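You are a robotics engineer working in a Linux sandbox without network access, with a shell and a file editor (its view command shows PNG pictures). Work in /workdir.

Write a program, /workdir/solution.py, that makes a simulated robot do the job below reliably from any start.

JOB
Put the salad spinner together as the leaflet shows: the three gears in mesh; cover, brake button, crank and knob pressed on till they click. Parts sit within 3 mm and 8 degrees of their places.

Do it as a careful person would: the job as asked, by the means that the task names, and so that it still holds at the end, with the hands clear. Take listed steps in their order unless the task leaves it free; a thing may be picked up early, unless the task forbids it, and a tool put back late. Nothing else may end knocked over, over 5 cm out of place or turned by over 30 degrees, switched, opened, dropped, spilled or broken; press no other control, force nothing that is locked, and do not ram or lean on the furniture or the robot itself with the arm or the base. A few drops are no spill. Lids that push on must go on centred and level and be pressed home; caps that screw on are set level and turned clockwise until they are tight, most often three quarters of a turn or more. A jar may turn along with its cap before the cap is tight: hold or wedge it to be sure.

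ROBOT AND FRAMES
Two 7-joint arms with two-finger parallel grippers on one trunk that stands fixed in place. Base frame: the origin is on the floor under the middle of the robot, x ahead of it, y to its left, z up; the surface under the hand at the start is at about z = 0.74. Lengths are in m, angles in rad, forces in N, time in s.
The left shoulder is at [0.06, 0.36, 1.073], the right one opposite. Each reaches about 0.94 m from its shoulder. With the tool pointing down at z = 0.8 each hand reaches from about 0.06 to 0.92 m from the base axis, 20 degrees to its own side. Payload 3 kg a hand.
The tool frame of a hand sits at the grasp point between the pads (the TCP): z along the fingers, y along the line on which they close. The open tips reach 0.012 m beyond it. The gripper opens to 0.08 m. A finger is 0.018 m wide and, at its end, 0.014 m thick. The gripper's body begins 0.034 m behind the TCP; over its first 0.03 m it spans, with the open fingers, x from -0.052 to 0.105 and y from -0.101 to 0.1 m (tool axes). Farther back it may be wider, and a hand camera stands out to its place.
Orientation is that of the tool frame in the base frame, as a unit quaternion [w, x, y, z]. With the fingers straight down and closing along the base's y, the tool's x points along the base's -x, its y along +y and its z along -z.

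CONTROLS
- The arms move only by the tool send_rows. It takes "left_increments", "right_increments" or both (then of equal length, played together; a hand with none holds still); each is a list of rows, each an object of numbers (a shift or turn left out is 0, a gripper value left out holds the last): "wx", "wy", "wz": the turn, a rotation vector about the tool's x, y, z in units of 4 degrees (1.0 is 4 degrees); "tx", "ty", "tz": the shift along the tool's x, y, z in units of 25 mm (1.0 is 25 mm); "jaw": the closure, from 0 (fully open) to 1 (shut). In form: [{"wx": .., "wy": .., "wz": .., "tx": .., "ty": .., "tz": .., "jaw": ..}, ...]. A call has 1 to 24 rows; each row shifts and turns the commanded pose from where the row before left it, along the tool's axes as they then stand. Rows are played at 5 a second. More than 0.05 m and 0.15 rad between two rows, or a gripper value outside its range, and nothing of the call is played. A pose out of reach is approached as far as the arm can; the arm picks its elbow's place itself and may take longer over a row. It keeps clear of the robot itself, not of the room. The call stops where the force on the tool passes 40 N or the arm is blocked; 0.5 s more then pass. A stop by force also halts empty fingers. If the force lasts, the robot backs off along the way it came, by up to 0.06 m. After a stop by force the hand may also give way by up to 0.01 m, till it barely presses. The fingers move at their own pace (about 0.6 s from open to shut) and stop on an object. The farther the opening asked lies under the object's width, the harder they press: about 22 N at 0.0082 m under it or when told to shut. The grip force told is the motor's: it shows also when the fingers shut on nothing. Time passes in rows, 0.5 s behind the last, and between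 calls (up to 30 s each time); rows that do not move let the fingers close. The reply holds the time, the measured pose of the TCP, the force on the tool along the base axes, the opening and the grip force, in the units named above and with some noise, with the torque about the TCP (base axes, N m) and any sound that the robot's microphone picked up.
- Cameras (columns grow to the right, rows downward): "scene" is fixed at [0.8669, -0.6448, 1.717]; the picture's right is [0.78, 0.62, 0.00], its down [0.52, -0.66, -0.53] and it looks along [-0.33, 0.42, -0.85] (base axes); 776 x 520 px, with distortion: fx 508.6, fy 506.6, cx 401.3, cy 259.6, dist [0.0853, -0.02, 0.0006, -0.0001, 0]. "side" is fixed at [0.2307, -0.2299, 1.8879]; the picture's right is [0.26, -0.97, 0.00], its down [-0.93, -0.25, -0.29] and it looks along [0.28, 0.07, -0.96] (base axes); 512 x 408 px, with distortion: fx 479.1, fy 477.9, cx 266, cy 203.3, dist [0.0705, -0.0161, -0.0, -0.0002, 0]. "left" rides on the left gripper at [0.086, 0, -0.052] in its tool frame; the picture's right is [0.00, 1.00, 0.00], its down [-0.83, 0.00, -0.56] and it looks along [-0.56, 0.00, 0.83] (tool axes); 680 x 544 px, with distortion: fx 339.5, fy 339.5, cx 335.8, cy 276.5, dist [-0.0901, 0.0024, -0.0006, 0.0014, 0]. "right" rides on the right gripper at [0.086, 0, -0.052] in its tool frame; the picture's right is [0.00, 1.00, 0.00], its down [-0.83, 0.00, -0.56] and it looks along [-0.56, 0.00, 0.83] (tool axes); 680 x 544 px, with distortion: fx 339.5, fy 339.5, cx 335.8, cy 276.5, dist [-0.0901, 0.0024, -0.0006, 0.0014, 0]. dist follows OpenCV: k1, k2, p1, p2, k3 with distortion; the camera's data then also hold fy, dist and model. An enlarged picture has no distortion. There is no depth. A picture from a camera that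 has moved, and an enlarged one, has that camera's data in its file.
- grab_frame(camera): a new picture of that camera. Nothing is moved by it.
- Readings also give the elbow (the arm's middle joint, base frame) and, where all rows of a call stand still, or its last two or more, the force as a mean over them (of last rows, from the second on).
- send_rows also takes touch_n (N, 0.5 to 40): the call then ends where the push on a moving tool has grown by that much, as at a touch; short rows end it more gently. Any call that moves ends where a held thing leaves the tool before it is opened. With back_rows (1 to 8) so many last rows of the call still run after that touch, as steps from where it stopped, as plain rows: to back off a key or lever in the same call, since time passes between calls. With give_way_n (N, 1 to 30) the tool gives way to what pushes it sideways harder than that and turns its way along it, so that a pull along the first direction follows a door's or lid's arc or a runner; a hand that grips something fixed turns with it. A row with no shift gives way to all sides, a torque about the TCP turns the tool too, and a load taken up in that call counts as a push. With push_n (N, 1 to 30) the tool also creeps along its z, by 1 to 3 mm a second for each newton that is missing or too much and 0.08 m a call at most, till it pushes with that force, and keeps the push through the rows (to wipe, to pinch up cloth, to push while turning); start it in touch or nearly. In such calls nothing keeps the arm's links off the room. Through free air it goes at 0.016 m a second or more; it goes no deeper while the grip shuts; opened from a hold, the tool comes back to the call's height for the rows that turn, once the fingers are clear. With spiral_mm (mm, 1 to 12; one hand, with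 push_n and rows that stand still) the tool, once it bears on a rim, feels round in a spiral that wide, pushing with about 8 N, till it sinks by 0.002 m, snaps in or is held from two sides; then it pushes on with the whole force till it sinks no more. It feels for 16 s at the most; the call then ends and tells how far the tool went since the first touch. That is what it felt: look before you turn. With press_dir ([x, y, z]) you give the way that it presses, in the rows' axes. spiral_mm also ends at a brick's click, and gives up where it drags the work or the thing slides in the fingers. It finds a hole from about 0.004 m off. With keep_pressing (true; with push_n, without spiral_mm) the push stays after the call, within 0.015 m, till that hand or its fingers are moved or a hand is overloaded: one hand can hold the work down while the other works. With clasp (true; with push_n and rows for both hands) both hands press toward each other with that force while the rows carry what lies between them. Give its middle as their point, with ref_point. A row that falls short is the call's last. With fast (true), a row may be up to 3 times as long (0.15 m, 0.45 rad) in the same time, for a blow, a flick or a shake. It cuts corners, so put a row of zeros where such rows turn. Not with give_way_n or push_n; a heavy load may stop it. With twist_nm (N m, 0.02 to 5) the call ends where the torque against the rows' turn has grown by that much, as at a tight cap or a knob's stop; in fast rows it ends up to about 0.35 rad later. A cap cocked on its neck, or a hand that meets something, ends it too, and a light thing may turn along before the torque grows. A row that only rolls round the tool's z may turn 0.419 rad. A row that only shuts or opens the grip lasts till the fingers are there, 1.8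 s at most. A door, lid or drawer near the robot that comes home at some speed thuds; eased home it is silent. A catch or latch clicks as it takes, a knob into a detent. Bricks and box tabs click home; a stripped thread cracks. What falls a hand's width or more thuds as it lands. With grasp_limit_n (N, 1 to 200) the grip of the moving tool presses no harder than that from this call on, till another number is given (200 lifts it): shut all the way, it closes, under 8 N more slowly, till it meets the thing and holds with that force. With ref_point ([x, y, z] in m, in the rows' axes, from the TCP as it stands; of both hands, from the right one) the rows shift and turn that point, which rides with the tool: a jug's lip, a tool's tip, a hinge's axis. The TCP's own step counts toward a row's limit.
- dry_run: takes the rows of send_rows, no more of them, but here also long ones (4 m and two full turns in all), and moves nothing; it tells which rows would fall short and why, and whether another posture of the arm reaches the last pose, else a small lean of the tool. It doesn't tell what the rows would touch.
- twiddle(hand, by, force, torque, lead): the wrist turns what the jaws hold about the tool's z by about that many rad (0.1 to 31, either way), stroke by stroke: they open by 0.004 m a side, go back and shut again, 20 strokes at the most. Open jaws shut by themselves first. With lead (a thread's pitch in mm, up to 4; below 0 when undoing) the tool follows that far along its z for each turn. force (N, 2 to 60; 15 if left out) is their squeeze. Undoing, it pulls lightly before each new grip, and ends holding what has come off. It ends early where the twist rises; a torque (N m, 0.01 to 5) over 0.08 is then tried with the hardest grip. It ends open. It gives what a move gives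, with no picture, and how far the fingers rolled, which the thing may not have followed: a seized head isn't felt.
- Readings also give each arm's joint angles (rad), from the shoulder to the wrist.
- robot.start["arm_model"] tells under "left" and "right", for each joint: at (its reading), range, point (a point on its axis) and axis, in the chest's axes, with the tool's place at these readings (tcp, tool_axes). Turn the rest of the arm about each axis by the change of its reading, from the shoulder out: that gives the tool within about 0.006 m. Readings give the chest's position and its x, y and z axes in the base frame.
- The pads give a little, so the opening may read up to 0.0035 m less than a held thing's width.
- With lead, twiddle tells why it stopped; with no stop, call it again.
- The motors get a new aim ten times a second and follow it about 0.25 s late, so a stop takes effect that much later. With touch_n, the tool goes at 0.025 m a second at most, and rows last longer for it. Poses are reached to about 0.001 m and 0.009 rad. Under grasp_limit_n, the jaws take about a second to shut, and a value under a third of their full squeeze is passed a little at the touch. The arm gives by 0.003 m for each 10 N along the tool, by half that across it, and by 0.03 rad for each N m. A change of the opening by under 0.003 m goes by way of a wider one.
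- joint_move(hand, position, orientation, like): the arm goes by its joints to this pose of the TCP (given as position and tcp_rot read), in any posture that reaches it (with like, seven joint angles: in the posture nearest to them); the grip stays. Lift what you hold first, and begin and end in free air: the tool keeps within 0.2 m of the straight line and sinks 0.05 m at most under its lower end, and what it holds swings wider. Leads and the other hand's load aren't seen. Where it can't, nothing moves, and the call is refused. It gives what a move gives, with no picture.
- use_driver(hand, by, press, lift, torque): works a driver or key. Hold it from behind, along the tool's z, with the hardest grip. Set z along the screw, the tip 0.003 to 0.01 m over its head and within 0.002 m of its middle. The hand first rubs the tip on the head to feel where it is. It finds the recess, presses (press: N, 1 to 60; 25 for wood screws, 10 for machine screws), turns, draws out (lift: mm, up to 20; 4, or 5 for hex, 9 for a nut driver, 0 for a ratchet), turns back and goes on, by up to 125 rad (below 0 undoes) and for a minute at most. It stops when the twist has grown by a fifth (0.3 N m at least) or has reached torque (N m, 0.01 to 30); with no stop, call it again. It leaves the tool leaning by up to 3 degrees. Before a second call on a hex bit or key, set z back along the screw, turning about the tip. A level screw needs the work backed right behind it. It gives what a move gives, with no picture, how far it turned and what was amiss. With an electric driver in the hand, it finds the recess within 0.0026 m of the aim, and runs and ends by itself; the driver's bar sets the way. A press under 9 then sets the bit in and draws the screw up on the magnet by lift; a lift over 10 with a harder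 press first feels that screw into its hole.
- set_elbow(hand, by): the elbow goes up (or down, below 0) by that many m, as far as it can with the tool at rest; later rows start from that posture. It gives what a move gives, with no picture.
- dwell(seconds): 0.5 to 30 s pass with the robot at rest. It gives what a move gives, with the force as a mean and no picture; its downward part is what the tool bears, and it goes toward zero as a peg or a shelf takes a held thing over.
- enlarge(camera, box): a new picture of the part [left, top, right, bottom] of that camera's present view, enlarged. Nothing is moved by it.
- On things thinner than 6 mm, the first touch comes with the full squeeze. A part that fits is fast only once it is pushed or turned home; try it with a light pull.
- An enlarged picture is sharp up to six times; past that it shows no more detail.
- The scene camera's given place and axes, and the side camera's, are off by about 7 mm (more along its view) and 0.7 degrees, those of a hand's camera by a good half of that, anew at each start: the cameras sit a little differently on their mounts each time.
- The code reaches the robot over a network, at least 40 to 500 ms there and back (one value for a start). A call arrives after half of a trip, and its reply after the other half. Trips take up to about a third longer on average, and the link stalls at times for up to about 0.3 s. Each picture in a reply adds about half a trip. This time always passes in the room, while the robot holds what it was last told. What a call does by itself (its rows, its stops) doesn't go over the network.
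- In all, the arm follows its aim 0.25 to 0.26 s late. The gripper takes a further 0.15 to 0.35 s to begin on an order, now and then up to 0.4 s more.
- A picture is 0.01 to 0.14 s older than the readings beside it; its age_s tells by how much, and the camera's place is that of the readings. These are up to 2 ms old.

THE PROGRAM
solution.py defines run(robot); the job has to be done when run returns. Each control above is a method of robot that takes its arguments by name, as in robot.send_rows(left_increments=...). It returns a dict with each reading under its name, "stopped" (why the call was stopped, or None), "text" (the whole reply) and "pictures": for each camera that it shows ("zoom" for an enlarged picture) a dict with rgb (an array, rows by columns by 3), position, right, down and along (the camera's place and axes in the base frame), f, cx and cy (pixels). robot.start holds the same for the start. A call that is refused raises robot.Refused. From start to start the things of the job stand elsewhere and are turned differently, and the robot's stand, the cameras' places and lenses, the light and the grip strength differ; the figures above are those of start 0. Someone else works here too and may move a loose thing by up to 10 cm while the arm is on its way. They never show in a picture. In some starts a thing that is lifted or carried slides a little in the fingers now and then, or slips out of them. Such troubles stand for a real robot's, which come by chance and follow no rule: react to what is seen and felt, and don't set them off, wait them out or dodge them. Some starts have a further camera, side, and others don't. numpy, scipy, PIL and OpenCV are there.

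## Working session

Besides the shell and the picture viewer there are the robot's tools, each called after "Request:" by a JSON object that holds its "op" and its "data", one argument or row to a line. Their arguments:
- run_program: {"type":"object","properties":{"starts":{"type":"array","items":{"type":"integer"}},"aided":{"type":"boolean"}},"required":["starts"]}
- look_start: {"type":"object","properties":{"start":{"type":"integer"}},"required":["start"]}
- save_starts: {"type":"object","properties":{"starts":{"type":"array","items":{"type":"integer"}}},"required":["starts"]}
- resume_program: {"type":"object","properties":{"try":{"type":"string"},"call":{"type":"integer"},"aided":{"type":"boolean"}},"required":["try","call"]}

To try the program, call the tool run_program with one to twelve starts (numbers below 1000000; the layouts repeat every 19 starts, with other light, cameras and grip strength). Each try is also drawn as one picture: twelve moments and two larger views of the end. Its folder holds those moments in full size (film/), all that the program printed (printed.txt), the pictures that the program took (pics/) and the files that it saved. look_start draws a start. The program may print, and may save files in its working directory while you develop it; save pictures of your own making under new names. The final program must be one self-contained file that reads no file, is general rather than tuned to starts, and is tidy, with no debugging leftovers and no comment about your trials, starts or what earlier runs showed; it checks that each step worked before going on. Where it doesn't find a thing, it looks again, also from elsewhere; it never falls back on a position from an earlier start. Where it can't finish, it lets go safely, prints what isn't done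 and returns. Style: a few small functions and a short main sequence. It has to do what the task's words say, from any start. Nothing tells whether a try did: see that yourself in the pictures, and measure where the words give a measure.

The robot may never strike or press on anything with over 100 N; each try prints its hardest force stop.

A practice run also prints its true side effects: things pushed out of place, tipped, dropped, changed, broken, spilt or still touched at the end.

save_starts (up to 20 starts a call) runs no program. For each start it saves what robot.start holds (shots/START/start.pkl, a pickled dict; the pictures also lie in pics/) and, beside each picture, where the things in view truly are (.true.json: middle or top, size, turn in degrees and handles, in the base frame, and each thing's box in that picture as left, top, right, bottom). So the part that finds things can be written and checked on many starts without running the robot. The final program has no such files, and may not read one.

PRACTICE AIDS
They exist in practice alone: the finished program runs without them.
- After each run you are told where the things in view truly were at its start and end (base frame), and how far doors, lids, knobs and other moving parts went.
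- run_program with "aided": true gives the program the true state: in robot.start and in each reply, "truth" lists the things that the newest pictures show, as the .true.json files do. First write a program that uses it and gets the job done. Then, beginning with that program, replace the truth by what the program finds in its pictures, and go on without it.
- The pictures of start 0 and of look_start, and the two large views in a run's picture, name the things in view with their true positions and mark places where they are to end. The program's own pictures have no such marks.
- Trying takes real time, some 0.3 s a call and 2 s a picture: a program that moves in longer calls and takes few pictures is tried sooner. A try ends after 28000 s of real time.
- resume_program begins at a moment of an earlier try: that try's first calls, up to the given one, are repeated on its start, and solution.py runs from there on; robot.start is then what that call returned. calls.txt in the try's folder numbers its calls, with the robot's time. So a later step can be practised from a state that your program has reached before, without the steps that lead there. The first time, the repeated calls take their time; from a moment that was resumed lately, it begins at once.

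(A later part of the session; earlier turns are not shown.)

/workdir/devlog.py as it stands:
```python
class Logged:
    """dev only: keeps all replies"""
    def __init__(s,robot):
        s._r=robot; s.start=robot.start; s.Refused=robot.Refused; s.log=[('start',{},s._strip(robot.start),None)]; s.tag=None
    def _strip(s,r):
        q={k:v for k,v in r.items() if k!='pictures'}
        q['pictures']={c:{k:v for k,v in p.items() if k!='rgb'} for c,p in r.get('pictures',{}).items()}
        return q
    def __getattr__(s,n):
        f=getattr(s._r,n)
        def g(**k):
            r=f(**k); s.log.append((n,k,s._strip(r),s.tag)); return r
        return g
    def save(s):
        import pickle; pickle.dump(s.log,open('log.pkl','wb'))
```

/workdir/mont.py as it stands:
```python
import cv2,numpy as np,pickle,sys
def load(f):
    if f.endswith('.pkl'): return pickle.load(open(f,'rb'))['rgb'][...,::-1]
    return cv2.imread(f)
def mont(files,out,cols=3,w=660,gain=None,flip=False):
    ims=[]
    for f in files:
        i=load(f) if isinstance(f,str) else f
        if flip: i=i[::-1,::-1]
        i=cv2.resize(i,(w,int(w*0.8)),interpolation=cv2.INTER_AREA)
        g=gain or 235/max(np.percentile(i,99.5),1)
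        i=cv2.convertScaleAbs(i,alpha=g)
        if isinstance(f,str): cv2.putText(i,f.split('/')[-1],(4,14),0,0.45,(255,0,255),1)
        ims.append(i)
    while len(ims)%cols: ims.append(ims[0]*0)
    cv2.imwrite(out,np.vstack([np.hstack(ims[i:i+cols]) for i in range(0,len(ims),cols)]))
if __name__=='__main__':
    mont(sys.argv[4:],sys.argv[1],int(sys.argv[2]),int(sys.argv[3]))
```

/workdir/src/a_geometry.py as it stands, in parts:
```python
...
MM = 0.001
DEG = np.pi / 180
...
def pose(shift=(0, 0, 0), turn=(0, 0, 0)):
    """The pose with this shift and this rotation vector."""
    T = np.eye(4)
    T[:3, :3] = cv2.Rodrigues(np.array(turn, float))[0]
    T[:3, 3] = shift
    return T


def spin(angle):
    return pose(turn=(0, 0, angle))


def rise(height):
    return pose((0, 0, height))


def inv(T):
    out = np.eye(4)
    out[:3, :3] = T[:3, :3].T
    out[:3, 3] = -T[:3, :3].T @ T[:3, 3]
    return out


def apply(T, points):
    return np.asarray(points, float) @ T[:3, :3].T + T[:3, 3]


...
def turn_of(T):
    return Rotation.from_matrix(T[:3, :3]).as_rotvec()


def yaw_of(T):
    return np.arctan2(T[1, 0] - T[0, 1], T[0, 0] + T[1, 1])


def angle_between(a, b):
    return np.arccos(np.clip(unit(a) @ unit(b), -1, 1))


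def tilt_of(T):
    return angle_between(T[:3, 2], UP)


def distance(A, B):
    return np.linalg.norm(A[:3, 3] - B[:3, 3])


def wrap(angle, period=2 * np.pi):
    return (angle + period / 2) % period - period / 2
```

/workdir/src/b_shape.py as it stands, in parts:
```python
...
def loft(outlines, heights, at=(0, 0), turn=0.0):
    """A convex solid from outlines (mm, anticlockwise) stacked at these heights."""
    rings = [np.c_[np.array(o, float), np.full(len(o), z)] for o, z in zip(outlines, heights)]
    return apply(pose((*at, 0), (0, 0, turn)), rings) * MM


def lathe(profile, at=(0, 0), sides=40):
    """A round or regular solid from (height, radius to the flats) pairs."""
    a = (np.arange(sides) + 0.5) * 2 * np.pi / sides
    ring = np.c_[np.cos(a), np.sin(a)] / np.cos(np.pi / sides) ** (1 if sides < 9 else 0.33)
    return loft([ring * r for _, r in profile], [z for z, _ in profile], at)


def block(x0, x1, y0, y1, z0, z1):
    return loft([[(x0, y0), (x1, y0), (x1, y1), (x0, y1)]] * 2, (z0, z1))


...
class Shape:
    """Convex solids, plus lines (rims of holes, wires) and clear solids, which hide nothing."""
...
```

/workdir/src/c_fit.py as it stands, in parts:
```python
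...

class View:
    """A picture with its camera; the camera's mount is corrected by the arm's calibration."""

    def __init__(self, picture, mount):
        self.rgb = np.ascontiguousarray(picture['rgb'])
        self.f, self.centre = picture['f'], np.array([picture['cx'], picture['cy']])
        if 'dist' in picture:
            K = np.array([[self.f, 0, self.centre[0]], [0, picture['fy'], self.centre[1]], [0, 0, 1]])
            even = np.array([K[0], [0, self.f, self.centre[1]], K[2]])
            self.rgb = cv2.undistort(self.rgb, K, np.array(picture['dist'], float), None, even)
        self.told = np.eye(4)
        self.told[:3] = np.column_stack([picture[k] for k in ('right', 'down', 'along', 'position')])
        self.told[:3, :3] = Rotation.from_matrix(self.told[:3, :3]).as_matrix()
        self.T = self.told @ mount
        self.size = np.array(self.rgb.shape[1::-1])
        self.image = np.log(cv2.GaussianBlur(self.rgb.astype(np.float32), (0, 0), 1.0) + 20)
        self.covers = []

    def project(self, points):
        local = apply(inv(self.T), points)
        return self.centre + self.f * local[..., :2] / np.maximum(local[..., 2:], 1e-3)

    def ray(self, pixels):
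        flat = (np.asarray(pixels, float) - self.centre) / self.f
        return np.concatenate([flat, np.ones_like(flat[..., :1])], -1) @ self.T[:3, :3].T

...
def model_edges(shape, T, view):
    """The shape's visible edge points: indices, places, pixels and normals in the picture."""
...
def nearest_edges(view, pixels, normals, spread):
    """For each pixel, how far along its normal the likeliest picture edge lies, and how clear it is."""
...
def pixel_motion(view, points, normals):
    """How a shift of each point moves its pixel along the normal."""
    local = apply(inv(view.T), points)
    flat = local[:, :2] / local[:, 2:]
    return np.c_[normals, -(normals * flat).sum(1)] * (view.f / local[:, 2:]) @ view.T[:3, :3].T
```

View /workdir/v/a.png

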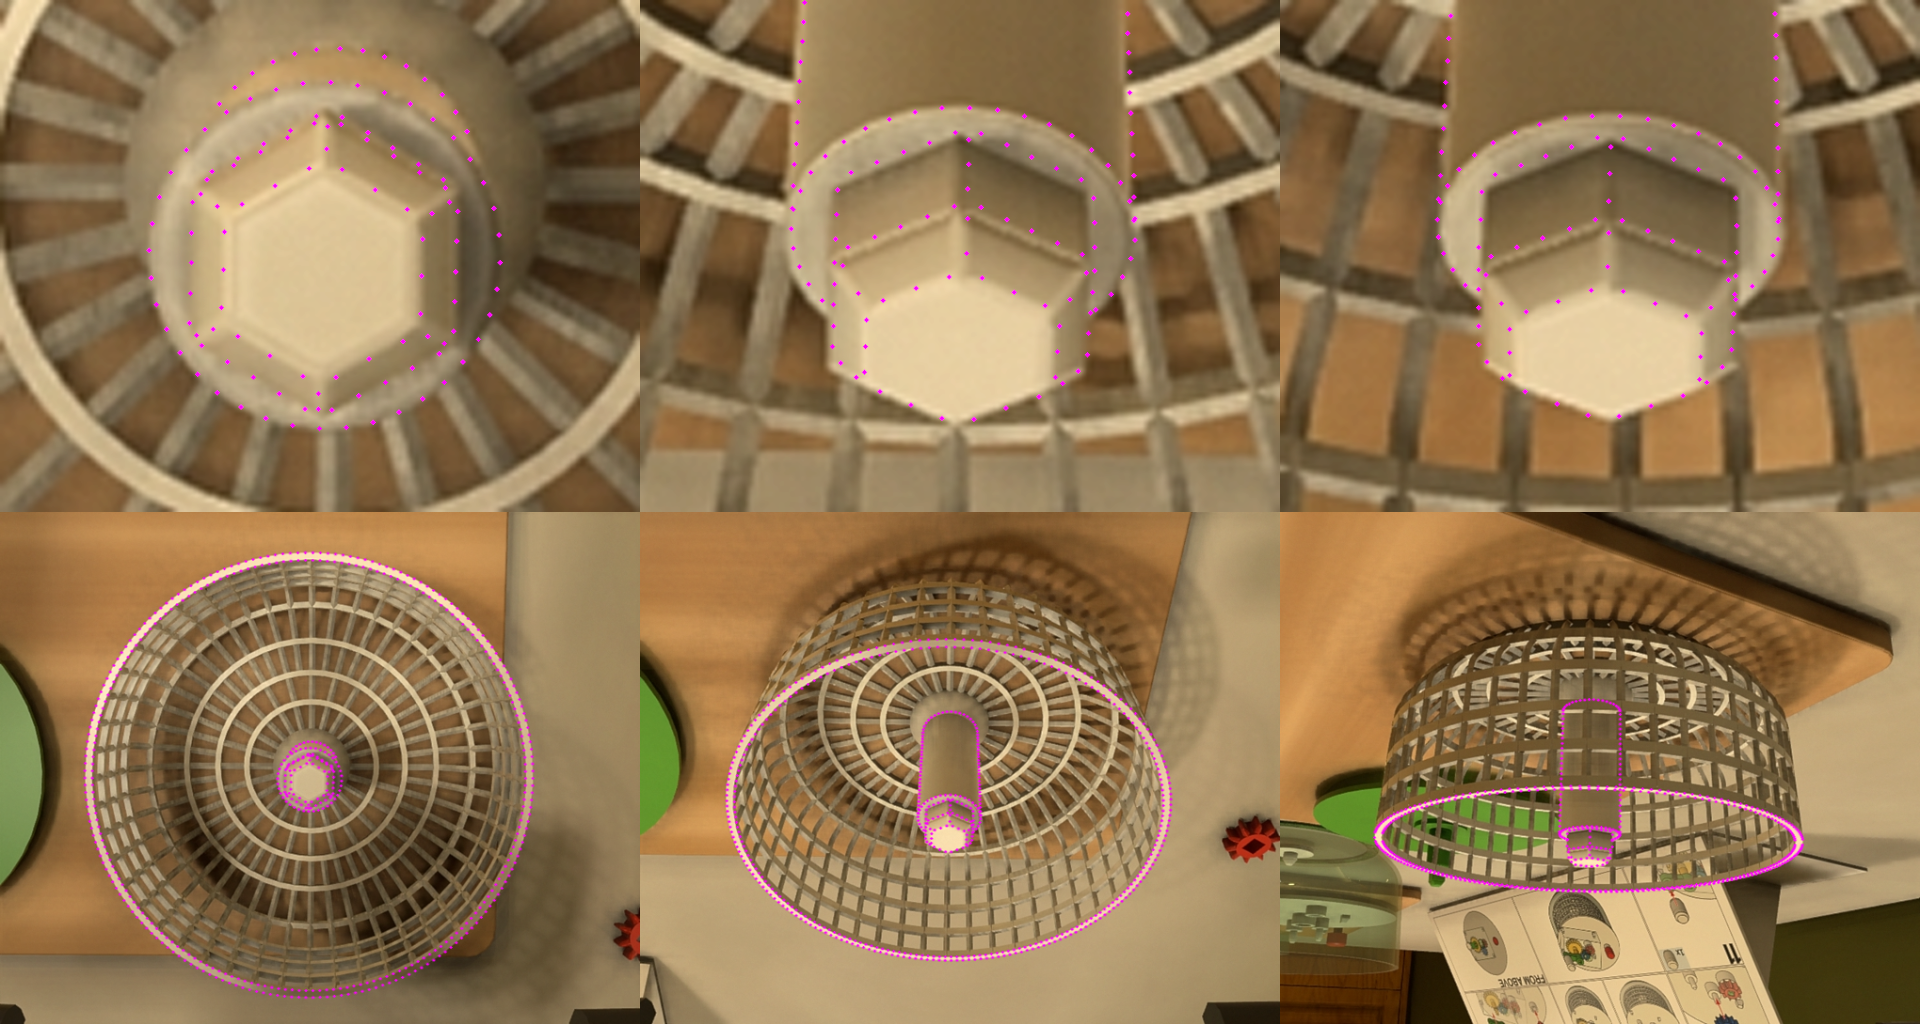

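```bash
cd /workdir; python3 - <<'E'
import pickle
M,P=pickle.load(open('M5b.pkl','rb'))
for n in ('small','idler','large'): print(n,{k:round(float(v),3) for k,v in P[n].items()})
import numpy as np
from scipy.spatial.transform import Rotation as R
for s in range(0,19,2):
    d=pickle.load(open(f'shots/{s}/start.pkl','rb'))
    for side in ('left','right'):
        p=d['pictures'][side]; w,x,y,z=d[side+'_tcp_rot']; Rt=R.from_quat([x,y,z,w]).as_matrix()
        print(s,side,np.round(Rt.T@(np.array(p['position'])-d[side+'_position'])*1000,1),np.round(Rt.T@p['along'],4),p['f'],p['fy'],p['cx'],p['cy'],p['dist'],p['rgb'].shape)
E
grep -n "" v/summ.txt | sed -n '44,60p;88,104p'
```

```text
small {'r0': 8.215, 'r1': 10.986, 'r2': 12.856, 'w0': 1.619, 'w1': 1.307, 'w2': 0.401, 'zc': 7.444, 'zt': 9.07, 'back': 0.876, 'e': 0.15, 'ph': 0.247, 'h': 3.957, 'H': 9.019}
idler {'r0': 10.479, 'r1': 12.934, 'r2': 15.089, 'w0': 1.53, 'w1': 1.483, 'w2': 0.415, 'zc': 7.449, 'zt': 9.009, 'back': 0.776, 'e': 0.15, 'ph': 0.054, 'h': 3.787, 'H': 8.915}
large {'r0': 19.236, 'r1': 22.171, 'r2': 23.89, 'w0': 1.638, 'w1': 1.281, 'w2': 0.462, 'zc': 7.46, 'zt': 8.997, 'back': 0.991, 'e': 0.15, 'ph': 0.166, 'H': 8.818, 'rs': 6.435, 'zs': 28.678, 'zs2': 29.098, 'rs2': 5.724, 'w': 3.927, 'zw': 37.743, 'wt': 2.397, 'zT': 40.137}
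0 left [ 86.9   0.4 -51.5] [-0.5623 -0.0023  0.8269] 339.5 339.5 335.8 276.5 [-0.0901  0.0024 -0.0006  0.0014  0.    ] (544, 680, 3)
0 right [ 85.8   0.  -52.6] [-0.5627 -0.0022  0.8267] 339.5 339.5 335.8 276.5 [-0.0901  0.0024 -0.0006  0.0014  0.    ] (544, 680, 3)
2 left [ 86.5   0.9 -51.3] [-5.615e-01  1.000e-04  8.274e-01] 339.5 339.5 335.8 276.5 [-0.0901  0.0024 -0.0006  0.0014  0.    ] (544, 680, 3)
2 right [ 85.4  -0.3 -53. ] [-5.618e-01  5.000e-04  8.272e-01] 339.5 339.5 335.8 276.5 [-0.0901  0.0024 -0.0006  0.0014  0.    ] (544, 680, 3)
4 left [ 86.3   0.2 -51.4] [-5.634e-01  8.000e-04  8.262e-01] 339.5 339.5 335.8 276.5 [-0.0901  0.0024 -0.0006  0.0014  0.    ] (544, 680, 3)
4 right [ 86.2  -0.9 -52.4] [-0.5633  0.0016  0.8263] 339.5 339.5 335.8 276.5 [-0.0901  0.0024 -0.0006  0.0014  0.    ] (544, 680, 3)
6 left [ 86.4  -0.4 -51.5] [-0.562  -0.0018  0.8272] 339.5 339.5 335.8 276.5 [-0.0901  0.0024 -0.0006  0.0014  0.    ] (544, 680, 3)
6 right [ 86.5   0.9 -52.4] [-0.5618 -0.001   0.8272] 339.5 339.5 335.8 276.5 [-0.0901  0.0024 -0.0006  0.0014  0.    ] (544, 680, 3)
8 left [ 86.8   0.3 -51.5] [-0.563   0.0012  0.8265] 339.5 339.5 335.8 276.5 [-0.0901  0.0024 -0.0006  0.0014  0.    ] (544, 680, 3)
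8 right [ 85.5   0.  -52.8] [-5.632e-01  5.000e-04  8.263e-01] 339.5 339.5 335.8 276.5 [-0.0901  0.0024 -0.0006  0.0014  0.    ] (544, 680, 3)
10 left [ 86.8   0.3 -51.5] [-5.624e-01  3.000e-04  8.269e-01] 339.5 339.5 335.8 276.5 [-0.0901  0.0024 -0.0006  0.0014  0.    ] (544, 680, 3)
10 right [ 85.3   0.4 -52.6] [-0.5627  0.0009  0.8267] 339.5 339.5 335.8 276.5 [-0.0901  0.0024 -0.0006  0.0014  0.    ] (544, 680, 3)
12 left [ 85.7   0.  -51.4] [-5.621e-01  7.000e-04  8.271e-01] 339.5 339.5 335.8 276.5 [-0.0901  0.0024 -0.0006  0.0014  0.    ] (544, 680, 3)
12 right [ 86.9  -1.1 -52.4] [-5.622e-01  5.000e-04  8.270e-01] 339.5 339.5 335.8 276.5 [-0.0901  0.0024 -0.0006  0.0014  0.    ] (544, 680, 3)
14 left [ 86.7  -0.5 -51.4] [-5.633e-01  6.000e-04  8.262e-01] 339.5 339.5 335.8 276.5 [-0.0901  0.0024 -0.0006  0.0014  0.    ] (544, 680, 3)
14 right [ 86.4   0.8 -52.6] [-5.631e-01  8.000e-04  8.263e-01] 339.5 339.5 335.8 276.5 [-0.0901  0.0024 -0.0006  0.0014  0.    ] (544, 680, 3)
16 left [ 86.3   0.4 -51.3] [-5.623e-01 -3.000e-04  8.269e-01] 339.5 339.5 335.8 276.5 [-0.0901  0.0024 -0.0006  0.0014  0.    ] (544, 680, 3)
16 right [ 85.7  -0.5 -52.7] [-0.5622 -0.0013  0.827 ] 339.5 339.5 335.8 276.5 [-0.0901  0.0024 -0.0006  0.0014  0.    ] (544, 680, 3)
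18 left [ 86.3   0.5 -51.6] [-0.5628  0.      0.8266] 339.5 339.5 335.8 276.5 [-0.0901  0.0024 -0.0006  0.0014  0.    ] (544, 680, 3)
18 right [ 86.4  -0.7 -52.3] [-5.628e-01 -1.000e-04  8.266e-01] 339.5 339.5 335.8 276.5 [-0.0901  0.0024 -0.0006  0.0014  0.    ] (544, 680, 3)
44:  spinner leaflet  [0.783, -0.134, 0.873] [0.42, 0.193, 0.265] -78.0 0 [0.74, 1.005] 
45:--- 3 [0.6271, 0.2825, 1.0551] [0.4849, -0.2082, 1.0655] [0.0, 0.0001, 1.073] ['scene', 'right', 'left', 'side'] [ 0.2531 -0.8227  1.5201]
46:  spinner bowl     [0.546, -0.044, 0.784] [0.169, 0.169, 0.088] -89.0 0 [0.74, 0.828] 
47:  spinner basket   [0.584, 0.362, 0.786] [0.147, 0.147, 0.068] -132.0 0 [0.752, 0.82] 
48:  drive disc       [0.584, 0.141, 0.775] [0.137, 0.137, 0.046] -90.0 0 [0.752, 0.798] 
49:  spinner lid      [0.575, -0.237, 0.768] [0.174, 0.174, 0.032] -90.0 0 [0.752, 0.784] 
50:  small gear       [0.412, 0.449, 0.744] [0.025, 0.026, 0.009] -47.0 0 [0.74, 0.749] 
51:  idler gear       [0.385, 0.397, 0.745] [0.03, 0.03, 0.009] 89.0 0 [0.74, 0.749] 
52:  large gear       [0.451, 0.133, 0.772] [0.047, 0.047, 0.04] -144.0 0 [0.752, 0.792] 
53:  gear cover       [0.645, -0.428, 0.771] [0.105, 0.083, 0.038] 104.0 0 [0.752, 0.79] 
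54:  brake button     [0.696, -0.287, 0.751] [0.022, 0.022, 0.022] -25.0 0 [0.74, 0.762] 
55:  spinner crank    [0.363, -0.033, 0.753] [0.056, 0.022, 0.026] 19.0 0 [0.74, 0.766] 
56:  spinner knob     [0.518, -0.522, 0.754] [0.024, 0.024, 0.028] -57.0 0 [0.74, 0.768] 
57:  prep board       [0.534, 0.231, 0.746] [0.336, 0.262, 0.012] -90.0 0 [0.74, 0.752] 
58:  prep board       [0.533, -0.316, 0.746] [0.336, 0.262, 0.012] -90.0 0 [0.74, 0.752] 
59:  spinner leaflet  [0.828, -0.062, 0.873] [0.42, 0.193, 0.265] -89.0 0 [0.74, 1.005] 
60:--- 4 [0.5764, 0.1858, 1.0424] [0.471, -0.2212, 1.0726] [-0.0001, -0.0002, 1.0731] ['scene', 'right', 'left', 'side'] [ 0.9589 -0.5353  1.7964]
88:  spinner leaflet  [0.848, -0.179, 0.873] [0.42, 0.193, 0.265] -96.0 0 [0.74, 1.005] 
89:--- 6 [0.6316, 0.3008, 1.1] [0.6218, -0.2192, 1.0361] [-0.0001, -0.0, 1.073] ['scene', 'right', 'left', 'side'] [0.2084 0.8074 1.4297]
90:  spinner bowl     [0.631, -0.043, 0.784] [0.169, 0.169, 0.088] -90.0 0 [0.74, 0.828] 
91:  spinner basket   [0.682, 0.319, 0.786] [0.147, 0.147, 0.068] -90.0 0 [0.752, 0.82] 
92:  drive disc       [0.684, 0.141, 0.775] [0.137, 0.137, 0.046] -90.0 0 [0.752, 0.798] 
93:  spinner lid      [0.679, -0.245, 0.768] [0.174, 0.174, 0.032] -91.0 0 [0.752, 0.784] 
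94:  small gear       [0.757, 0.466, 0.744] [0.025, 0.026, 0.009] 58.0 0 [0.74, 0.749] 
95:  idler gear       [0.493, -0.024, 0.745] [0.03, 0.03, 0.009] -154.0 0 [0.74, 0.749] 
96:  large gear       [0.504, 0.255, 0.772] [0.047, 0.047, 0.04] -28.0 0 [0.752, 0.792] 
97:  gear cover       [0.639, -0.482, 0.771] [0.105, 0.083, 0.038] -120.0 0 [0.752, 0.79] 
98:  brake button     [0.738, -0.377, 0.763] [0.022, 0.022, 0.022] -39.0 0 [0.752, 0.774] 
99:  spinner crank    [0.448, -0.258, 0.753] [0.056, 0.022, 0.026] 107.0 0 [0.74, 0.766] 
100:  spinner knob     [0.556, -0.169, 0.766] [0.024, 0.024, 0.028] -89.0 0 [0.752, 0.78] 
101:  prep board       [0.635, -0.322, 0.746] [0.336, 0.262, 0.012] -91.0 0 [0.74, 0.752] 
102:  prep board       [0.634, 0.231, 0.746] [0.336, 0.262, 0.012] -90.0 0 [0.74, 0.752] 
103:  spinner leaflet  [0.931, -0.073, 0.873] [0.42, 0.193, 0.265] -98.0 0 [0.74, 1.005] 
104:--- 7 [0.5682, 0.1986, 1.0836] [0.5724, -0.2465, 1.1125] [-0.0, 0.0001, 1.0731] ['scene', 'right', 'left', 'side'] [1.0376 0.2046 1.7436]
```

```bash
cd /workdir; python3 - <<'E'
from mont import mont
mont([f'shots/{s}/pics/000_{c}.png' for s in range(0,10) for c in ('left','right')],'v/a.png',5,400,gain=1)
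E
```

```text
(no output)
```

View /workdir/v/a.png

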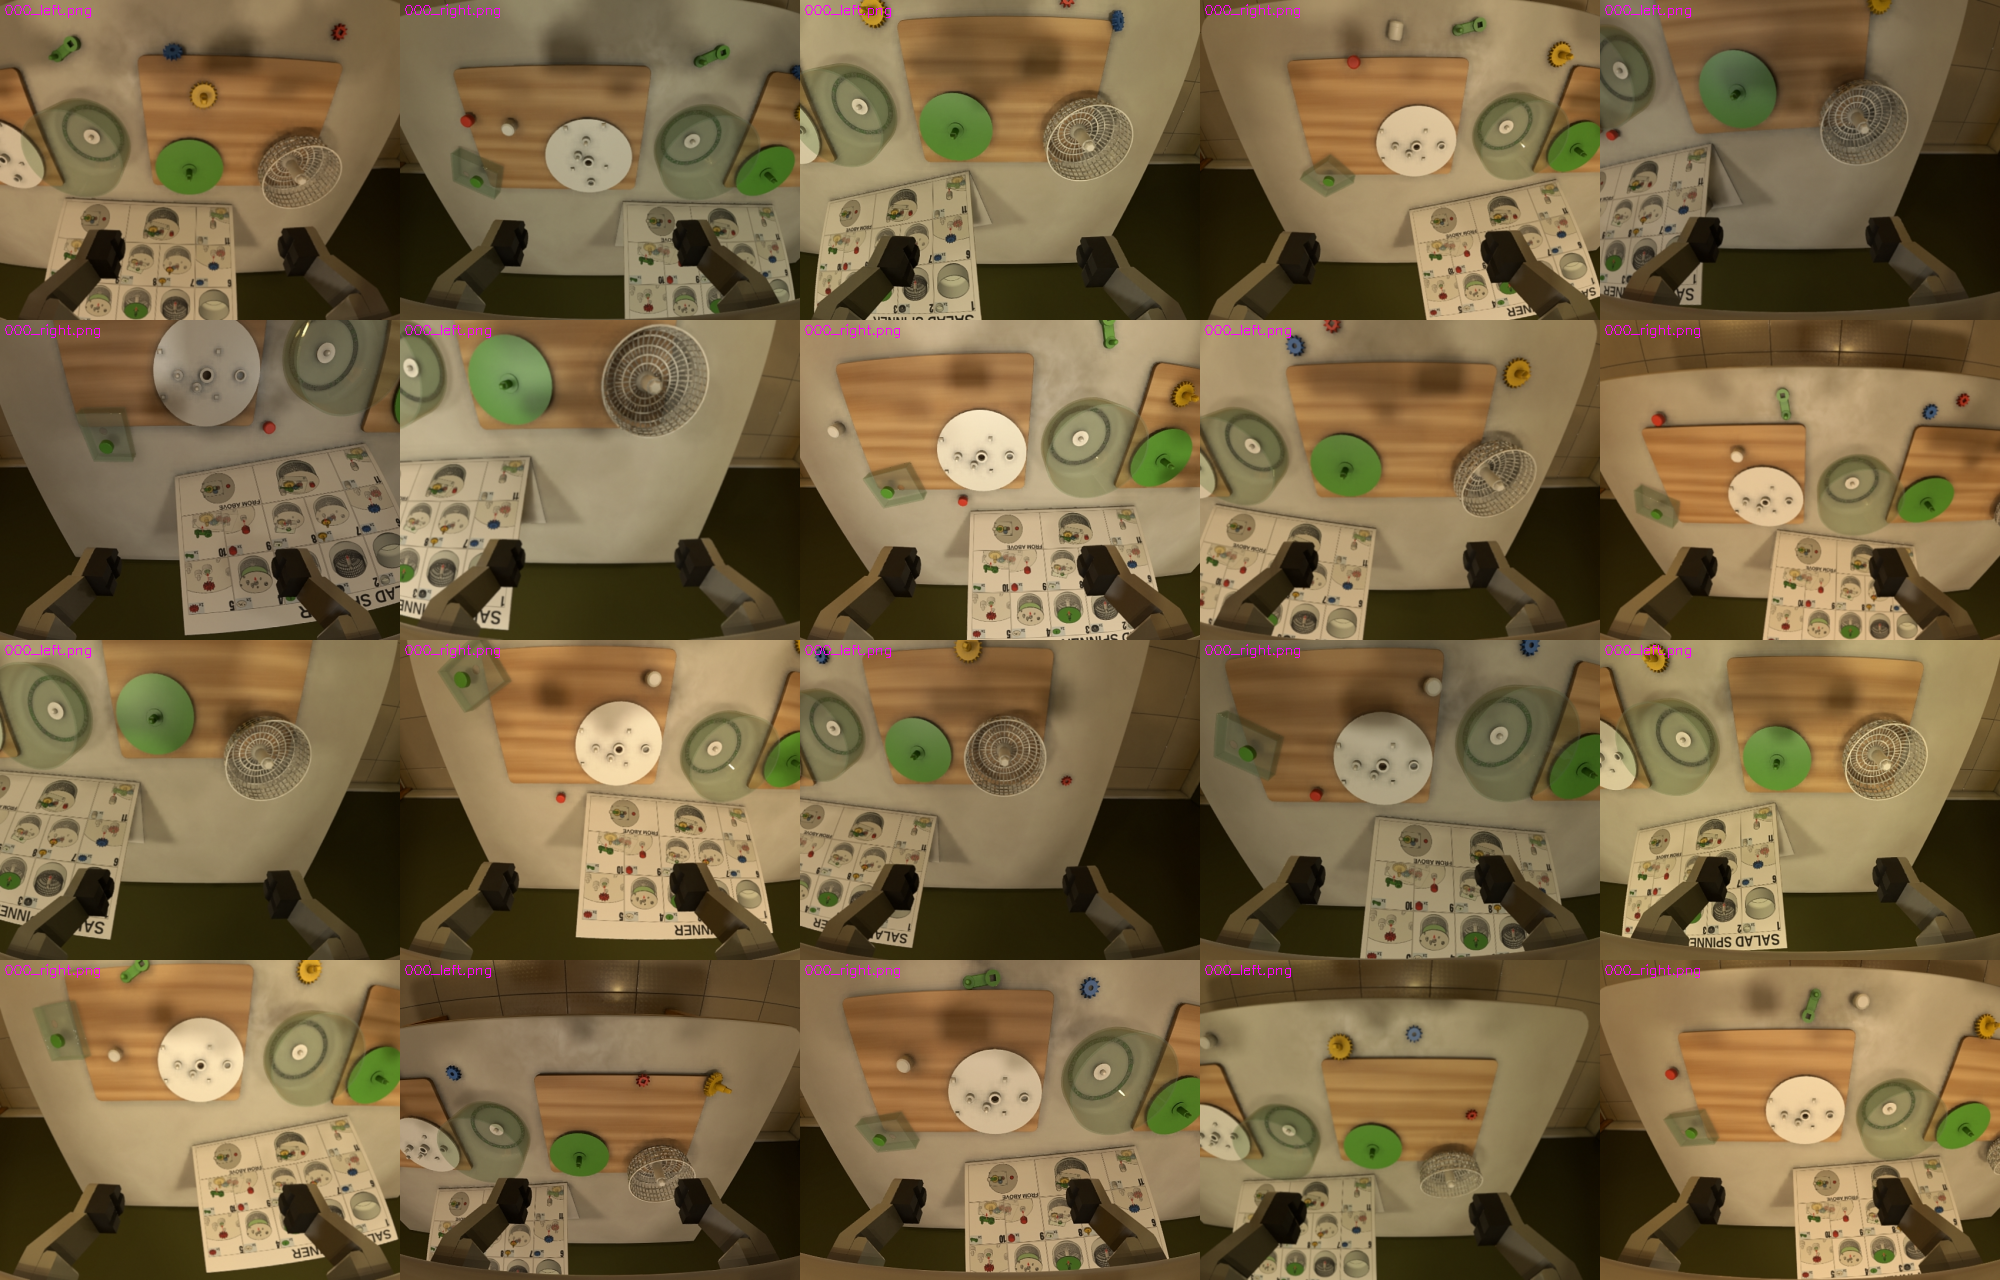

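```bash
cd /workdir; cat > src/d_parts.py <<'E'
# ---------------------------------------------------------------- the parts (measures in mm)

SQUARE = np.array([(-1, -1), (1, -1), (1, 1), (-1, 1)])
IDLER_AT, LARGE_AT, SOCKET_AT = (15.8, 19.08), (46, 0), (-54, 0)


def toothed(count, phase):
    """A gear's body and its teeth, which are bevelled on both faces."""
    pitch = 1.1 * count
    root, tip = pitch - 3.05, pitch + 1.87
    full = [(root, -1.6), (pitch, -1.33), (tip, -0.42), (tip, 0.42), (pitch, 1.33), (root, 1.6)]
    ridge = [(x, y) for y, xs in ((-0.15, (root, pitch, tip - 0.9)), (0.15, (tip - 0.9, pitch, root))) for x in xs]
    teeth = [loft([ridge, full, full, ridge], (0, 1.55, 7.45, 9), turn=phase * DEG + 2 * np.pi * k / count)
             for k in range(count)]
    return [lathe([(0, pitch - 2.75), (9, pitch - 2.75)]), *teeth]


def circle(height, radius, at=(0, 0), sides=96):
    return lathe([(height, radius)], at, sides)


def lid_shape():
    solids = [lathe([(6.1, 87), (9.4, 87)], sides=96), lathe([(9.4, 11), (19.9, 11)]),
              lathe([(9.4, 9), (17.75, 9)], SOCKET_AT)]
    for at in (IDLER_AT, LARGE_AT):
        solids += [lathe([(9.4, 8), (19.9, 8)], at, 32), lathe([(19.9, 3.43), (28.2, 3.43), (31, 1.9)], at, 20)]
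    for x, y in SQUARE:
        clip = [SQUARE * 3.66, SQUARE * 3.66, SQUARE * 2.5 - (1.2 * x, 1.2 * y)]
        solids.append(loft(clip, (9.4, 12.9, 16.4), (28 + 45.8 * x, 34.77 * y)))
    return Shape(solids, [circle(19.9, 6.75, sides=24), circle(17.75, 6.2, SOCKET_AT, 24)], step=2)


SHAPES = {
    'bowl': Shape([lathe([(4.5, 16), (7.7, 16)]), lathe([(7.7, 4.8), (13, 4.8), (17.8, 2.1)], sides=20)],
                  [circle(87.75, 84.95), circle(87.75, 81.9), circle(0.6, 53.5), circle(0.6, 60.3)], step=2.5),
    'basket': Shape([lathe([(9, 10.9), (57.5, 10.9)]), lathe([(57.5, 7.9), (64.2, 7.9), (67.8, 5.8)], sides=6)],
                    [circle(64, 74.05), circle(64, 71.62)], step=2),
    'disc': Shape([lathe([(7.9, 68.9), (10.75, 68.9)], sides=96), lathe([(10.75, 14.65), (13.4, 14.65)]),
                   lathe([(13.4, 6.3), (34.3, 6.3), (35, 5.3)], sides=24),
                   lathe([(35, 3.5), (42.5, 3.5), (45.7, 2.2)], sides=4)], step=1.5),
    'lid': lid_shape(),
    'small gear': Shape(toothed(10, 14.37), [circle(z, 3.96, sides=4) for z in (0, 9)], step=0.8),
    'idler gear': Shape(toothed(12, 5.37), [circle(z, 3.8, sides=24) for z in (0, 9)], step=0.8),
    'large gear': Shape([*toothed(20, 8.13), lathe([(9, 6.43), (28.7, 6.43), (29.1, 5.7)], sides=24),
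                         lathe([(29.1, 3.93), (37.7, 3.93), (40.1, 2.4)], sides=4)]),
    'cover': Shape([lathe([(27.05, 12.05), (37, 12.05), (38.1, 11.2)], (-12.1, 0))], [circle(27.05, 7.3, (18, 0), 24)],
                   [block(-52.45, 52.45, -41.42, 41.42, 0, 27.05)], step=2),
    'button': Shape([lathe([(0, 4.05), (1.5, 4.8), (8.36, 4.8)], sides=24),
                     lathe([(8.36, 10.85), (20, 10.85), (22.1, 8.8)])], step=0.8),
    'crank': Shape([lathe([(0, 11), (12.8, 11)]), block(0, 36, -7.5, 7.5, 0, 7.4), lathe([(0, 9), (8.26, 9)], (36, 0), 32),
                    lathe([(8.26, 3.9), (23.8, 3.9), (25.85, 2.1)], (36, 0), 20)],
                   [circle(z, 4.34, sides=4) for z in (0, 12.8)]),
    'knob': Shape([lathe([(0, 10), (3.7, 12), (24.9, 12), (27.7, 9.4)])], step=0.8),
}


E
python3 - <<'E'
import re
s=open('/workdir/src/c_fit.py').read()
old=s[s.index('class View:'):s.index('    def project')]
new='''class View:
    """A hand camera's picture. Its pose follows the arm's calibration of the camera's mount."""

    def __init__(self, picture, arm):
        self.rgb = np.ascontiguousarray(picture['rgb'])
        self.f, self.centre = picture['f'], np.array([picture['cx'], picture['cy']])
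        self.size = np.array(self.rgb.shape[1::-1])
        self.image = np.log(cv2.GaussianBlur(self.rgb.astype(np.float32), (0, 0), 1.0) + 20)
        self.arm, self.tool = arm, arm.tool.copy()
        axes = np.column_stack([picture[k] for k in ('right', 'down', 'along')])
        self.tool[:3, :3] = Rotation.from_matrix(axes @ MOUNT[:3, :3].T).as_matrix()
        self.covers = [(finger_shape(arm.opening), self.tool)]

    @property
    def T(self):
        return self.tool @ self.arm.mount

'''
s=s.replace(old,new)
s+='''def edge_fit(shape, T, view, spread):
    """Normal equations for a step of the shape's pose and of the camera's mount, and the share of edges found."""
    _, points, pixels, normals = model_edges(shape, T, view)
    if len(points) < 8:
        return np.zeros((12, 12)), np.zeros(12), 0.0
    scale = view.scale(points.mean(0))
    width = max(1.2, spread * MM * scale)
    offset, clear = nearest_edges(view, pixels, normals, width)
    moved = pixel_motion(view, points, normals)
    local = moved @ view.T[:3, :3]
    J = np.c_[moved, np.cross(points - T[:3, 3], moved), -local, -np.cross(apply(inv(view.T), points), local)]
    weight = clear / (1 + (offset / (0.6 * width)) ** 2) ** 2 * 40 / len(points) / (0.5 + 0.05 * MM * scale) ** 2
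    found = np.mean(clear ** 0.5 * (np.abs(offset) < 1 + 0.15 * MM * scale))
    return J.T @ (J * weight[:, None]), J.T @ (weight * offset), found


def refine(shape, T, views, spreads=(1.5, 1, 0.7, 0.5, 0.3, 0.3), doubt=(5, 5, 5, 15, 15, 15), calibrate=False):
    """Fits the pose T to the pictures' edges; returns it with the share of the edges found.

    spreads: how far (mm) each round looks for edges. doubt: how far T may be off, in mm and degrees.
    """
    start, arm = T, views[0].arm
    stiff = 1 / (np.array([*doubt, 4, 4, 4, 0.5, 0.5, 0.5]) * np.tile(np.repeat([MM, DEG], 3), 2)) ** 2
    free = slice(12 if calibrate else 6)
    for spread in spreads:
        H, b, found = (sum(x) for x in zip(*(edge_fit(shape, T, view, spread) for view in views)))
        mount = inv(MOUNT) @ arm.mount
        off = np.r_[T[:3, 3] - start[:3, 3], turn_of(T @ inv(start)), mount[:3, 3], turn_of(mount)]
        step = np.linalg.solve((H + np.diag(stiff))[free, free], (b - stiff * off)[free])
        T = pose(T[:3, 3] + step[:3], step[3:6]) @ pose(turn=turn_of(T))
        if calibrate:
            arm.mount = arm.mount @ pose(step[6:9], step[9:])
    return T, found / len(views)


'''
open('/workdir/src/c_fit.py','w').write(s)
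E
cat > src/e_arm.py <<'E'
# ---------------------------------------------------------------- the arms

DOWN = pose(turn=(0, np.pi, 0))
MOUNT = pose((0.086, 0, -0.052), (0, -34.21 * DEG, 0)) @ spin(90 * DEG)
PAD = 3.5 * MM


def finger_shape(opening):
    g = opening / 2 / MM - 0.6
    boxes = [(-10, 10, g, g + 16, -7, 12.6), (-11.5, 11.5, g, g + 28, -40, -7)]
    return Shape([block(x0, x1, *sorted((s * y0, s * y1)), z0, z1) for x0, x1, y0, y1, z0, z1 in boxes for s in (1, -1)], step=50)


def eased(seconds):
    """Shares of a move's way, one for each row, that start and end gently."""
    count = max(1, int(np.ceil(seconds * 5)))
    return (1 - np.cos(np.pi * np.arange(1, count + 1) / count)) / 2


class Arm:
    def __init__(self, robot, side):
        self.robot, self.side = robot, side
        self.sign = 1 if side == 'left' else -1
        self.shoulder = np.array(robot.start['chest position']) + robot.start['arm_model'][side]['point'][0]
        self.mount = MOUNT
        self.lens = robot.start['pictures'][side]
        self.read(robot.start)

    def read(self, reply):
        w, x, y, z = reply[self.side + '_tcp_rot']
        self.tool = pose(reply[self.side + '_position'], Rotation.from_quat([x, y, z, w]).as_rotvec())
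        self.opening = reply[self.side + '_opening']
        self.force = np.array(reply.get(self.side + '_mean force', reply[self.side + '_wrist_force']))
        self.stopped, self.text = reply['stopped'], reply['text']

    def heading(self, T):
        """The tool's turn about the vertical, counted within the range that the wrist allows."""
        x, y, _ = T[:3, 3] - self.shoulder
        middle = np.arctan2(y, x) - self.sign * 45 * DEG
        return middle + wrap(yaw_of(T @ DOWN) - middle)

    def between(self, A, B, shares):
        """Poses on the straight way from A to B, which turns through the wrist's range."""
        ends = np.array([[*T[:3, 3], self.heading(T), *turn_of(spin(-self.heading(T)) @ T @ DOWN)] for T in (A, B)])
        steps = ends[0] + np.outer(shares, ends[1] - ends[0])
        return [pose(s[:3], (0, 0, s[3])) @ pose(turn=s[4:]) @ DOWN for s in steps]

    def rows(self, poses):
        steps = [inv(A) @ B for A, B in zip([self.tool, *poses], poses)]
        return [dict(zip(('tx', 'ty', 'tz', 'wx', 'wy', 'wz'), map(float, [*S[:3, 3] / 0.025, *turn_of(S) / (4 * DEG)])))
                for S in steps]

    def send(self, rows, **options):
        """Plays the rows; tells whether they ran to their end."""
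        for first in range(0, len(rows), 24):
            self.read(self.robot.send_rows(**{self.side + '_increments': rows[first:first + 24]}, **options))
            if self.stopped:
                return False
        return True

    def line(self, A, B, speed):
        turn = abs(self.heading(B) - self.heading(A)) + angle_between(A[:3, 2], B[:3, 2])
        return self.between(A, B, eased(max(distance(A, B) / speed, turn / min(0.44, 6 * speed))))

    def move(self, *goals, speed=0.14, **options):
        poses = [T for A, B in zip([self.tool, *goals], goals) for T in self.line(A, B, speed)]
        return self.send(self.rows(poses), **options)

    def settle(self, goal, within=0.4 * MM):
        """Small corrections till the measured pose is at the goal."""
        for _ in range(4):
            if distance(self.tool, goal) < within and np.linalg.norm(turn_of(inv(goal) @ self.tool)) < 0.4 * DEG:
                break
            self.move(goal, speed=0.01)

    def open(self, width):
        self.send([{'jaw': float(np.clip(1 - width / 0.08, 0, 1))}])

    def picture(self, point, radius):
        """An enlarged picture of the ball with this middle and radius."""
        x, y, depth = apply(inv(self.tool @ self.mount), point)
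        f, (height, width) = self.lens['f'], self.lens['rgb'].shape[:2]
        half = np.clip(f * radius * np.hypot(np.hypot(x, y), depth) / depth ** 2, height / 12, height / 2 - 1)
        half = half * np.array([width / height, 1])
        middle = np.clip([self.lens['cx'] + f * x / depth, self.lens['cy'] + f * y / depth], half, (width, height) - half)
        reply = self.robot.enlarge(camera=self.side, box=[int(v) for v in (*middle - half, *middle + half)])
        return View(reply['pictures']['zoom'], self)

    def viewpoint(self, point, heading, elevation, away):
        """The tool's pose from which the camera looks at the point."""
        T = pose(point, (0, 0, heading)) @ pose(turn=(0, elevation - 55.79 * DEG, 0)) @ DOWN
        return T @ pose(-apply(MOUNT, (0, 0, away)))


E
cat > build.py <<'E'
import sys,glob
# usage: build.py files...  (concatenates into solution.py)
open('/workdir/solution.py','w').write(''.join(open('/workdir/'+f).read() for f in sys.argv[1:]).rstrip()+'\n')
E
cat > exp1.py <<'E'
import time
NAMES={'lid':'spinner lid','disc':'drive disc','bowl':'spinner bowl','basket':'spinner basket','small gear':'small gear','idler gear':'idler gear','large gear':'large gear','cover':'gear cover','button':'brake button','knob':'spinner knob','crank':'spinner crank'}
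np.set_printoptions(precision=2,suppress=True,linewidth=200)
def truth_pose(tr,n):
    t={t['name']:t for t in tr}[NAMES[n]]; T=pose((*t['centre'][:2],t['foot_top_z'][0]),(0,0,t['yaw']*DEG))
    return T@pose((-.017,0,0)) if n=='crank' else T
def S(T): return f'{T[:3,3]*1000} yaw {yaw_of(T)/DEG:.1f} tilt {tilt_of(T)/DEG:.2f}'
def look(arm,n,T,spots,rad=None):
    sh=SHAPES[n]; c=apply(T,sh.middle); vs=[]
    for h,e,d in spots:
        arm.move(arm.viewpoint(c,h*DEG,e*DEG,d)); arm.robot.tag=n
        vs.append(arm.picture(c,rad or sh.radius*1.1+.008)); arm.robot.tag=None
    return vs
def up(arm,z=.93):
    T=arm.tool.copy(); T[2,3]=max(z,T[2,3]); arm.move(T)
def over(arm,G,z=.93):
    up(arm,z); T=G.copy(); T[2,3]=z; arm.move(T)
def grasp(h,ang,x=0): return pose((x*MM,0,h*MM+PAD),(0,0,ang*DEG))@DOWN
def cheapest(arm,Ts): return min(Ts,key=lambda T:abs(arm.heading(T)))
def run(robot):
    robot=Logged(robot)
    try: main(robot)
    finally: robot.save()
def main(robot):
    W={n:truth_pose(robot.start['truth'],n) for n in NAMES}
    L,R=Arm(robot,'left'),Arm(robot,'right')
    park={a:pose((.35,.5*a.sign,1.05))@DOWN for a in (L,R)}
    for a,n in ((L,'disc'),(R,'lid')):
        s=a.sign; (R if a is L else L).move(park[R if a is L else L])
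        vs=look(a,n,W[n],[(0,85,.4),(0,60,.2),(-70*s,50,.22),(50*s,50,.3),(-120*s,65,.22)])
        t=time.process_time()
        W[n],q=refine(SHAPES[n],W[n],vs,(5,4,3,2,1.5,1,.7,.5,.3,.3,.3),calibrate=True)
        m=inv(MOUNT)@a.mount
        print('calib',a.side,m[:3,3]*1000,turn_of(m)/DEG,S(W[n]),q,time.process_time()-t)
        up(a)
    R.move(park[R])
    def measure(arm,n,rad=None,covers=(),T=None,doubt=(5,5,5,15,15,15)):
        up(arm); T=W[n] if T is None else T
        d=.19 if SHAPES[n].radius<.04 else .24
        vs=look(arm,n,T,[(-50*arm.sign,50,d),(0,65,d)],rad)
        for v in vs: v.covers+=[(SHAPES[c],W[c]) for c in covers]
        W[n],q=refine(SHAPES[n],T,vs,doubt=doubt); print('measure',n,S(W[n]),round(q,2)); return vs
    measure(L,'bowl')
    plan=[(L,'basket','bowl',(0,0,7.7),54,21.8,range(0,360,30),range(0,360,60),90,12,0),
      (L,'disc','basket',(0,0,57.5),25,12.6,range(0,360,30),range(0,360,60),40,12,0),
      (R,'lid','disc',(0,0,16.3),19,22,(50,230),range(0,360,90),45,40,0),
      (L,'small gear','lid',(0,0,19.9),9.5,25,[14.37+18+90+36*k for k in range(10)],(0,180),25,11,0),
      (L,'idler gear','lid',(15.8,19.08,19.9),9.5,29.5,[5.37+15+90+30*k for k in range(12)],range(0,360,30),25,12,0),
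      (L,'large gear','lid',(46,0,19.9),20,12.9,range(0,360,30),range(0,360,90),25,12,0),
      (R,'cover','lid',(28,0,9.4),36.5,24,range(0,360,30),(0,),45,27,35),
      (R,'button','lid',(-54,0,9.4),17.5,21.7,range(0,360,30),range(0,360,30),25,10,35),
      (R,'crank','large gear',(0,0,29.1),9.5,22,(0,180),range(0,360,90),25,12,35),
      (R,'knob','crank',(36,0,8.26),16,24,range(0,360,30),range(0,360,30),30,19,15)]
    last=L; done=['bowl']
    for arm,n,base,seat,h,width,angs,syms,hover,sink,press in plan:
        print('=====',n,robot.log[-1][2].get('clock'))
        if arm is not last: up(last); last.move(park[last])
        last=arm
        if n=='lid': measure(arm,'disc')
        measure(arm,n)
        seats=[W[base]@pose(np.array(seat)*MM,(0,0,s*DEG)) for s in syms]
        if n=='lid': seats=[min(seats,key=lambda T:abs(wrap(yaw_of(T)+90*DEG)))]
        if n=='crank': seats=[min(seats,key=lambda T:abs(wrap(yaw_of(T)-yaw_of(W['lid']))))]
        opts=[(T,grasp(h,a,-12.1 if n=='cover' else 0)) for T in seats for a in angs]
        if n=='small gear': opts=[(T,g) for T,g in opts if abs(wrap(yaw_of(T@g@DOWN)-yaw_of(W['lid'])-50*DEG,np.pi))<19*DEG]
        if n=='idler gear': opts=[(T,g) for T,g in opts if abs(wrap(yaw_of(T@g@DOWN)-yaw_of(W['lid'])-40*DEG,np.pi))<15.1*DEG]
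        if n=='button': opts=[(T,g) for T,g in opts if abs(wrap(yaw_of(T@g@DOWN)-yaw_of(W['lid']),np.pi))<15.1*DEG]
        def cost(o):
            T,g=o; return sum(abs(arm.heading(X@g)+arm.sign*30*DEG) for X in (T,W[n]))
        seatT,g=min(opts,key=cost); rel=inv(W[base])@seatT
        G=W[n]@g; arm.open((width+12)*MM); over(arm,G); arm.move(rise(.02)@G); arm.move(G,speed=.02); arm.settle(G)
        print('grasp err',(arm.tool[:3,3]-G[:3,3])*1000,arm.force)
        held=inv(arm.tool)@W[n]
        arm.open(0); print('opening',arm.opening,arm.text[-400:].replace('\n',' | ') if n=='basket' else '')
        arm.move(rise(.03)@arm.tool,speed=.04); arm.read(robot.dwell(seconds=.6)); print('weight',arm.force)
        goal=seatT@inv(held); over(arm,goal,max(.93,goal[2,3]+hover*MM)); arm.move(rise(hover*MM)@goal)
        sh=SHAPES[n]; robot.tag='held '+n; v=arm.picture(apply(arm.tool@held,sh.middle),sh.radius*1.1+.003)
        T,q=refine(sh,v.tool@held,[v],doubt=(1.5,1.5,1.5,4,4,4)); print('in hand',S(inv(held)@inv(v.tool)@T),round(q,2),'opening',arm.opening); held=inv(v.tool)@T
        if n not in('basket','disc','lid'):
            robot.tag='base '+base; v=arm.picture(seatT[:3,3],.06); v.covers+=[(sh,T)]+[(SHAPES[c],W[c]) for c in done if c not in(base,'bowl','basket')]
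            B,q=refine(SHAPES[base],W[base],[v],doubt=(3,3,.2,.3,.3,3)); print('base',base,S(inv(W[base])@B),round(q,2)); W[base]=B
        robot.tag=None
        seatT=W[base]@rel; goal=seatT@inv(held)
        pre=rise((sink+3)*MM)@goal; arm.move(pre,speed=.03); arm.settle(pre); print('pre err',(arm.tool[:3,3]-pre[:3,3])*1000,turn_of(arm.tool@inv(pre))/DEG)
        def rep(what): print('  ',what,'off',(arm.tool[:3,3]-goal[:3,3])*1000,'yaw %.1f'%(yaw_of(arm.tool@inv(goal))/DEG),'F',arm.force,'open',arm.opening,arm.stopped,[l for l in arm.text.split('\n') if 'sound' in l.lower() or 'click' in l.lower()])
        down=lambda d,k,**o: arm.send(arm.rows([rise(-d*(i+1)/k)@arm.tool for i in range(k)]),**o)
        down((sink+5)*MM,min(24,sink+5),touch_n=4); rep('touch'); print(arm.text) if n in('basket',) else None
        if n=='disc' and arm.tool[2,3]-goal[2,3]>.003:
            for i in range(8):
                P=pose(goal[:3,3]); arm.send(arm.rows([P@spin(5*DEG)@inv(P)@arm.tool])+[{},{}]); rep('turn')
                if arm.force[2]<1.5:
                    down(.01,10,touch_n=4); rep('touch')
                    if arm.tool[2,3]-goal[2,3]<.002: break
        if press:
            for i in range(24):
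                arm.send(arm.rows([rise(-.001)@arm.tool])+[{},{}]); rep('press')
                if 'click' in arm.text: print(arm.text)
                if arm.force[2]>press: break
            arm.move(rise(arm.force[2]*.0003)@arm.tool,speed=.01); rep('eased')
        W[n]=arm.tool@held
        arm.open((width+5)*MM); rep('opened'); arm.move(rise(.04)@arm.tool,speed=.04); arm.open(.08)
        done.append(n)
        vs=measure(arm,n,covers=[c for c in done if c not in(n,'bowl','basket')])
        print('  rel to base',S(inv(W[base])@W[n]))
        vs=look(arm,'lid',W['bowl']@rise(.082),[(0,65,.26)],.1)
        for c in done[:-1]:
            if c=='bowl' and len(done)>3 or c=='basket' and len(done)>2: continue
            vs[0].covers=vs[0].covers[:1]+[(SHAPES[k],W[k]) for k in done if k not in(c,'bowl','basket')]
            T,q=refine(SHAPES[c],W[c],vs,doubt=(3,3,.2,.3,.3,5)); print('   ',c,'moved',S(inv(W[c])@T),round(q,2))
            if c in('lid','disc','bowl','large gear'): W[c]=T
    up(last); last.move(park[last])
E
python3 build.py src/a_geometry.py src/b_shape.py src/d_parts.py src/c_fit.py src/e_arm.py devlog.py exp1.py; python3 - <<'E'
import time
t=time.time(); exec(open('/workdir/solution.py').read()); print(time.time()-t); print(MOUNT, {n:len(s.points) for n,s in SHAPES.items()})
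E
```

```text
0.46726465225219727
[[ 0.   -0.83 -0.56  0.09]
 [ 1.    0.    0.    0.  ]
 [ 0.   -0.56  0.83 -0.05]
 [ 0.    0.    0.    1.  ]] {'bowl': 932, 'basket': 1532, 'disc': 1520, 'lid': 2376, 'small gear': 2000, 'idler gear': 2232, 'large gear': 3516, 'cover': 812, 'button': 1384, 'crank': 1808, 'knob': 1760}
```

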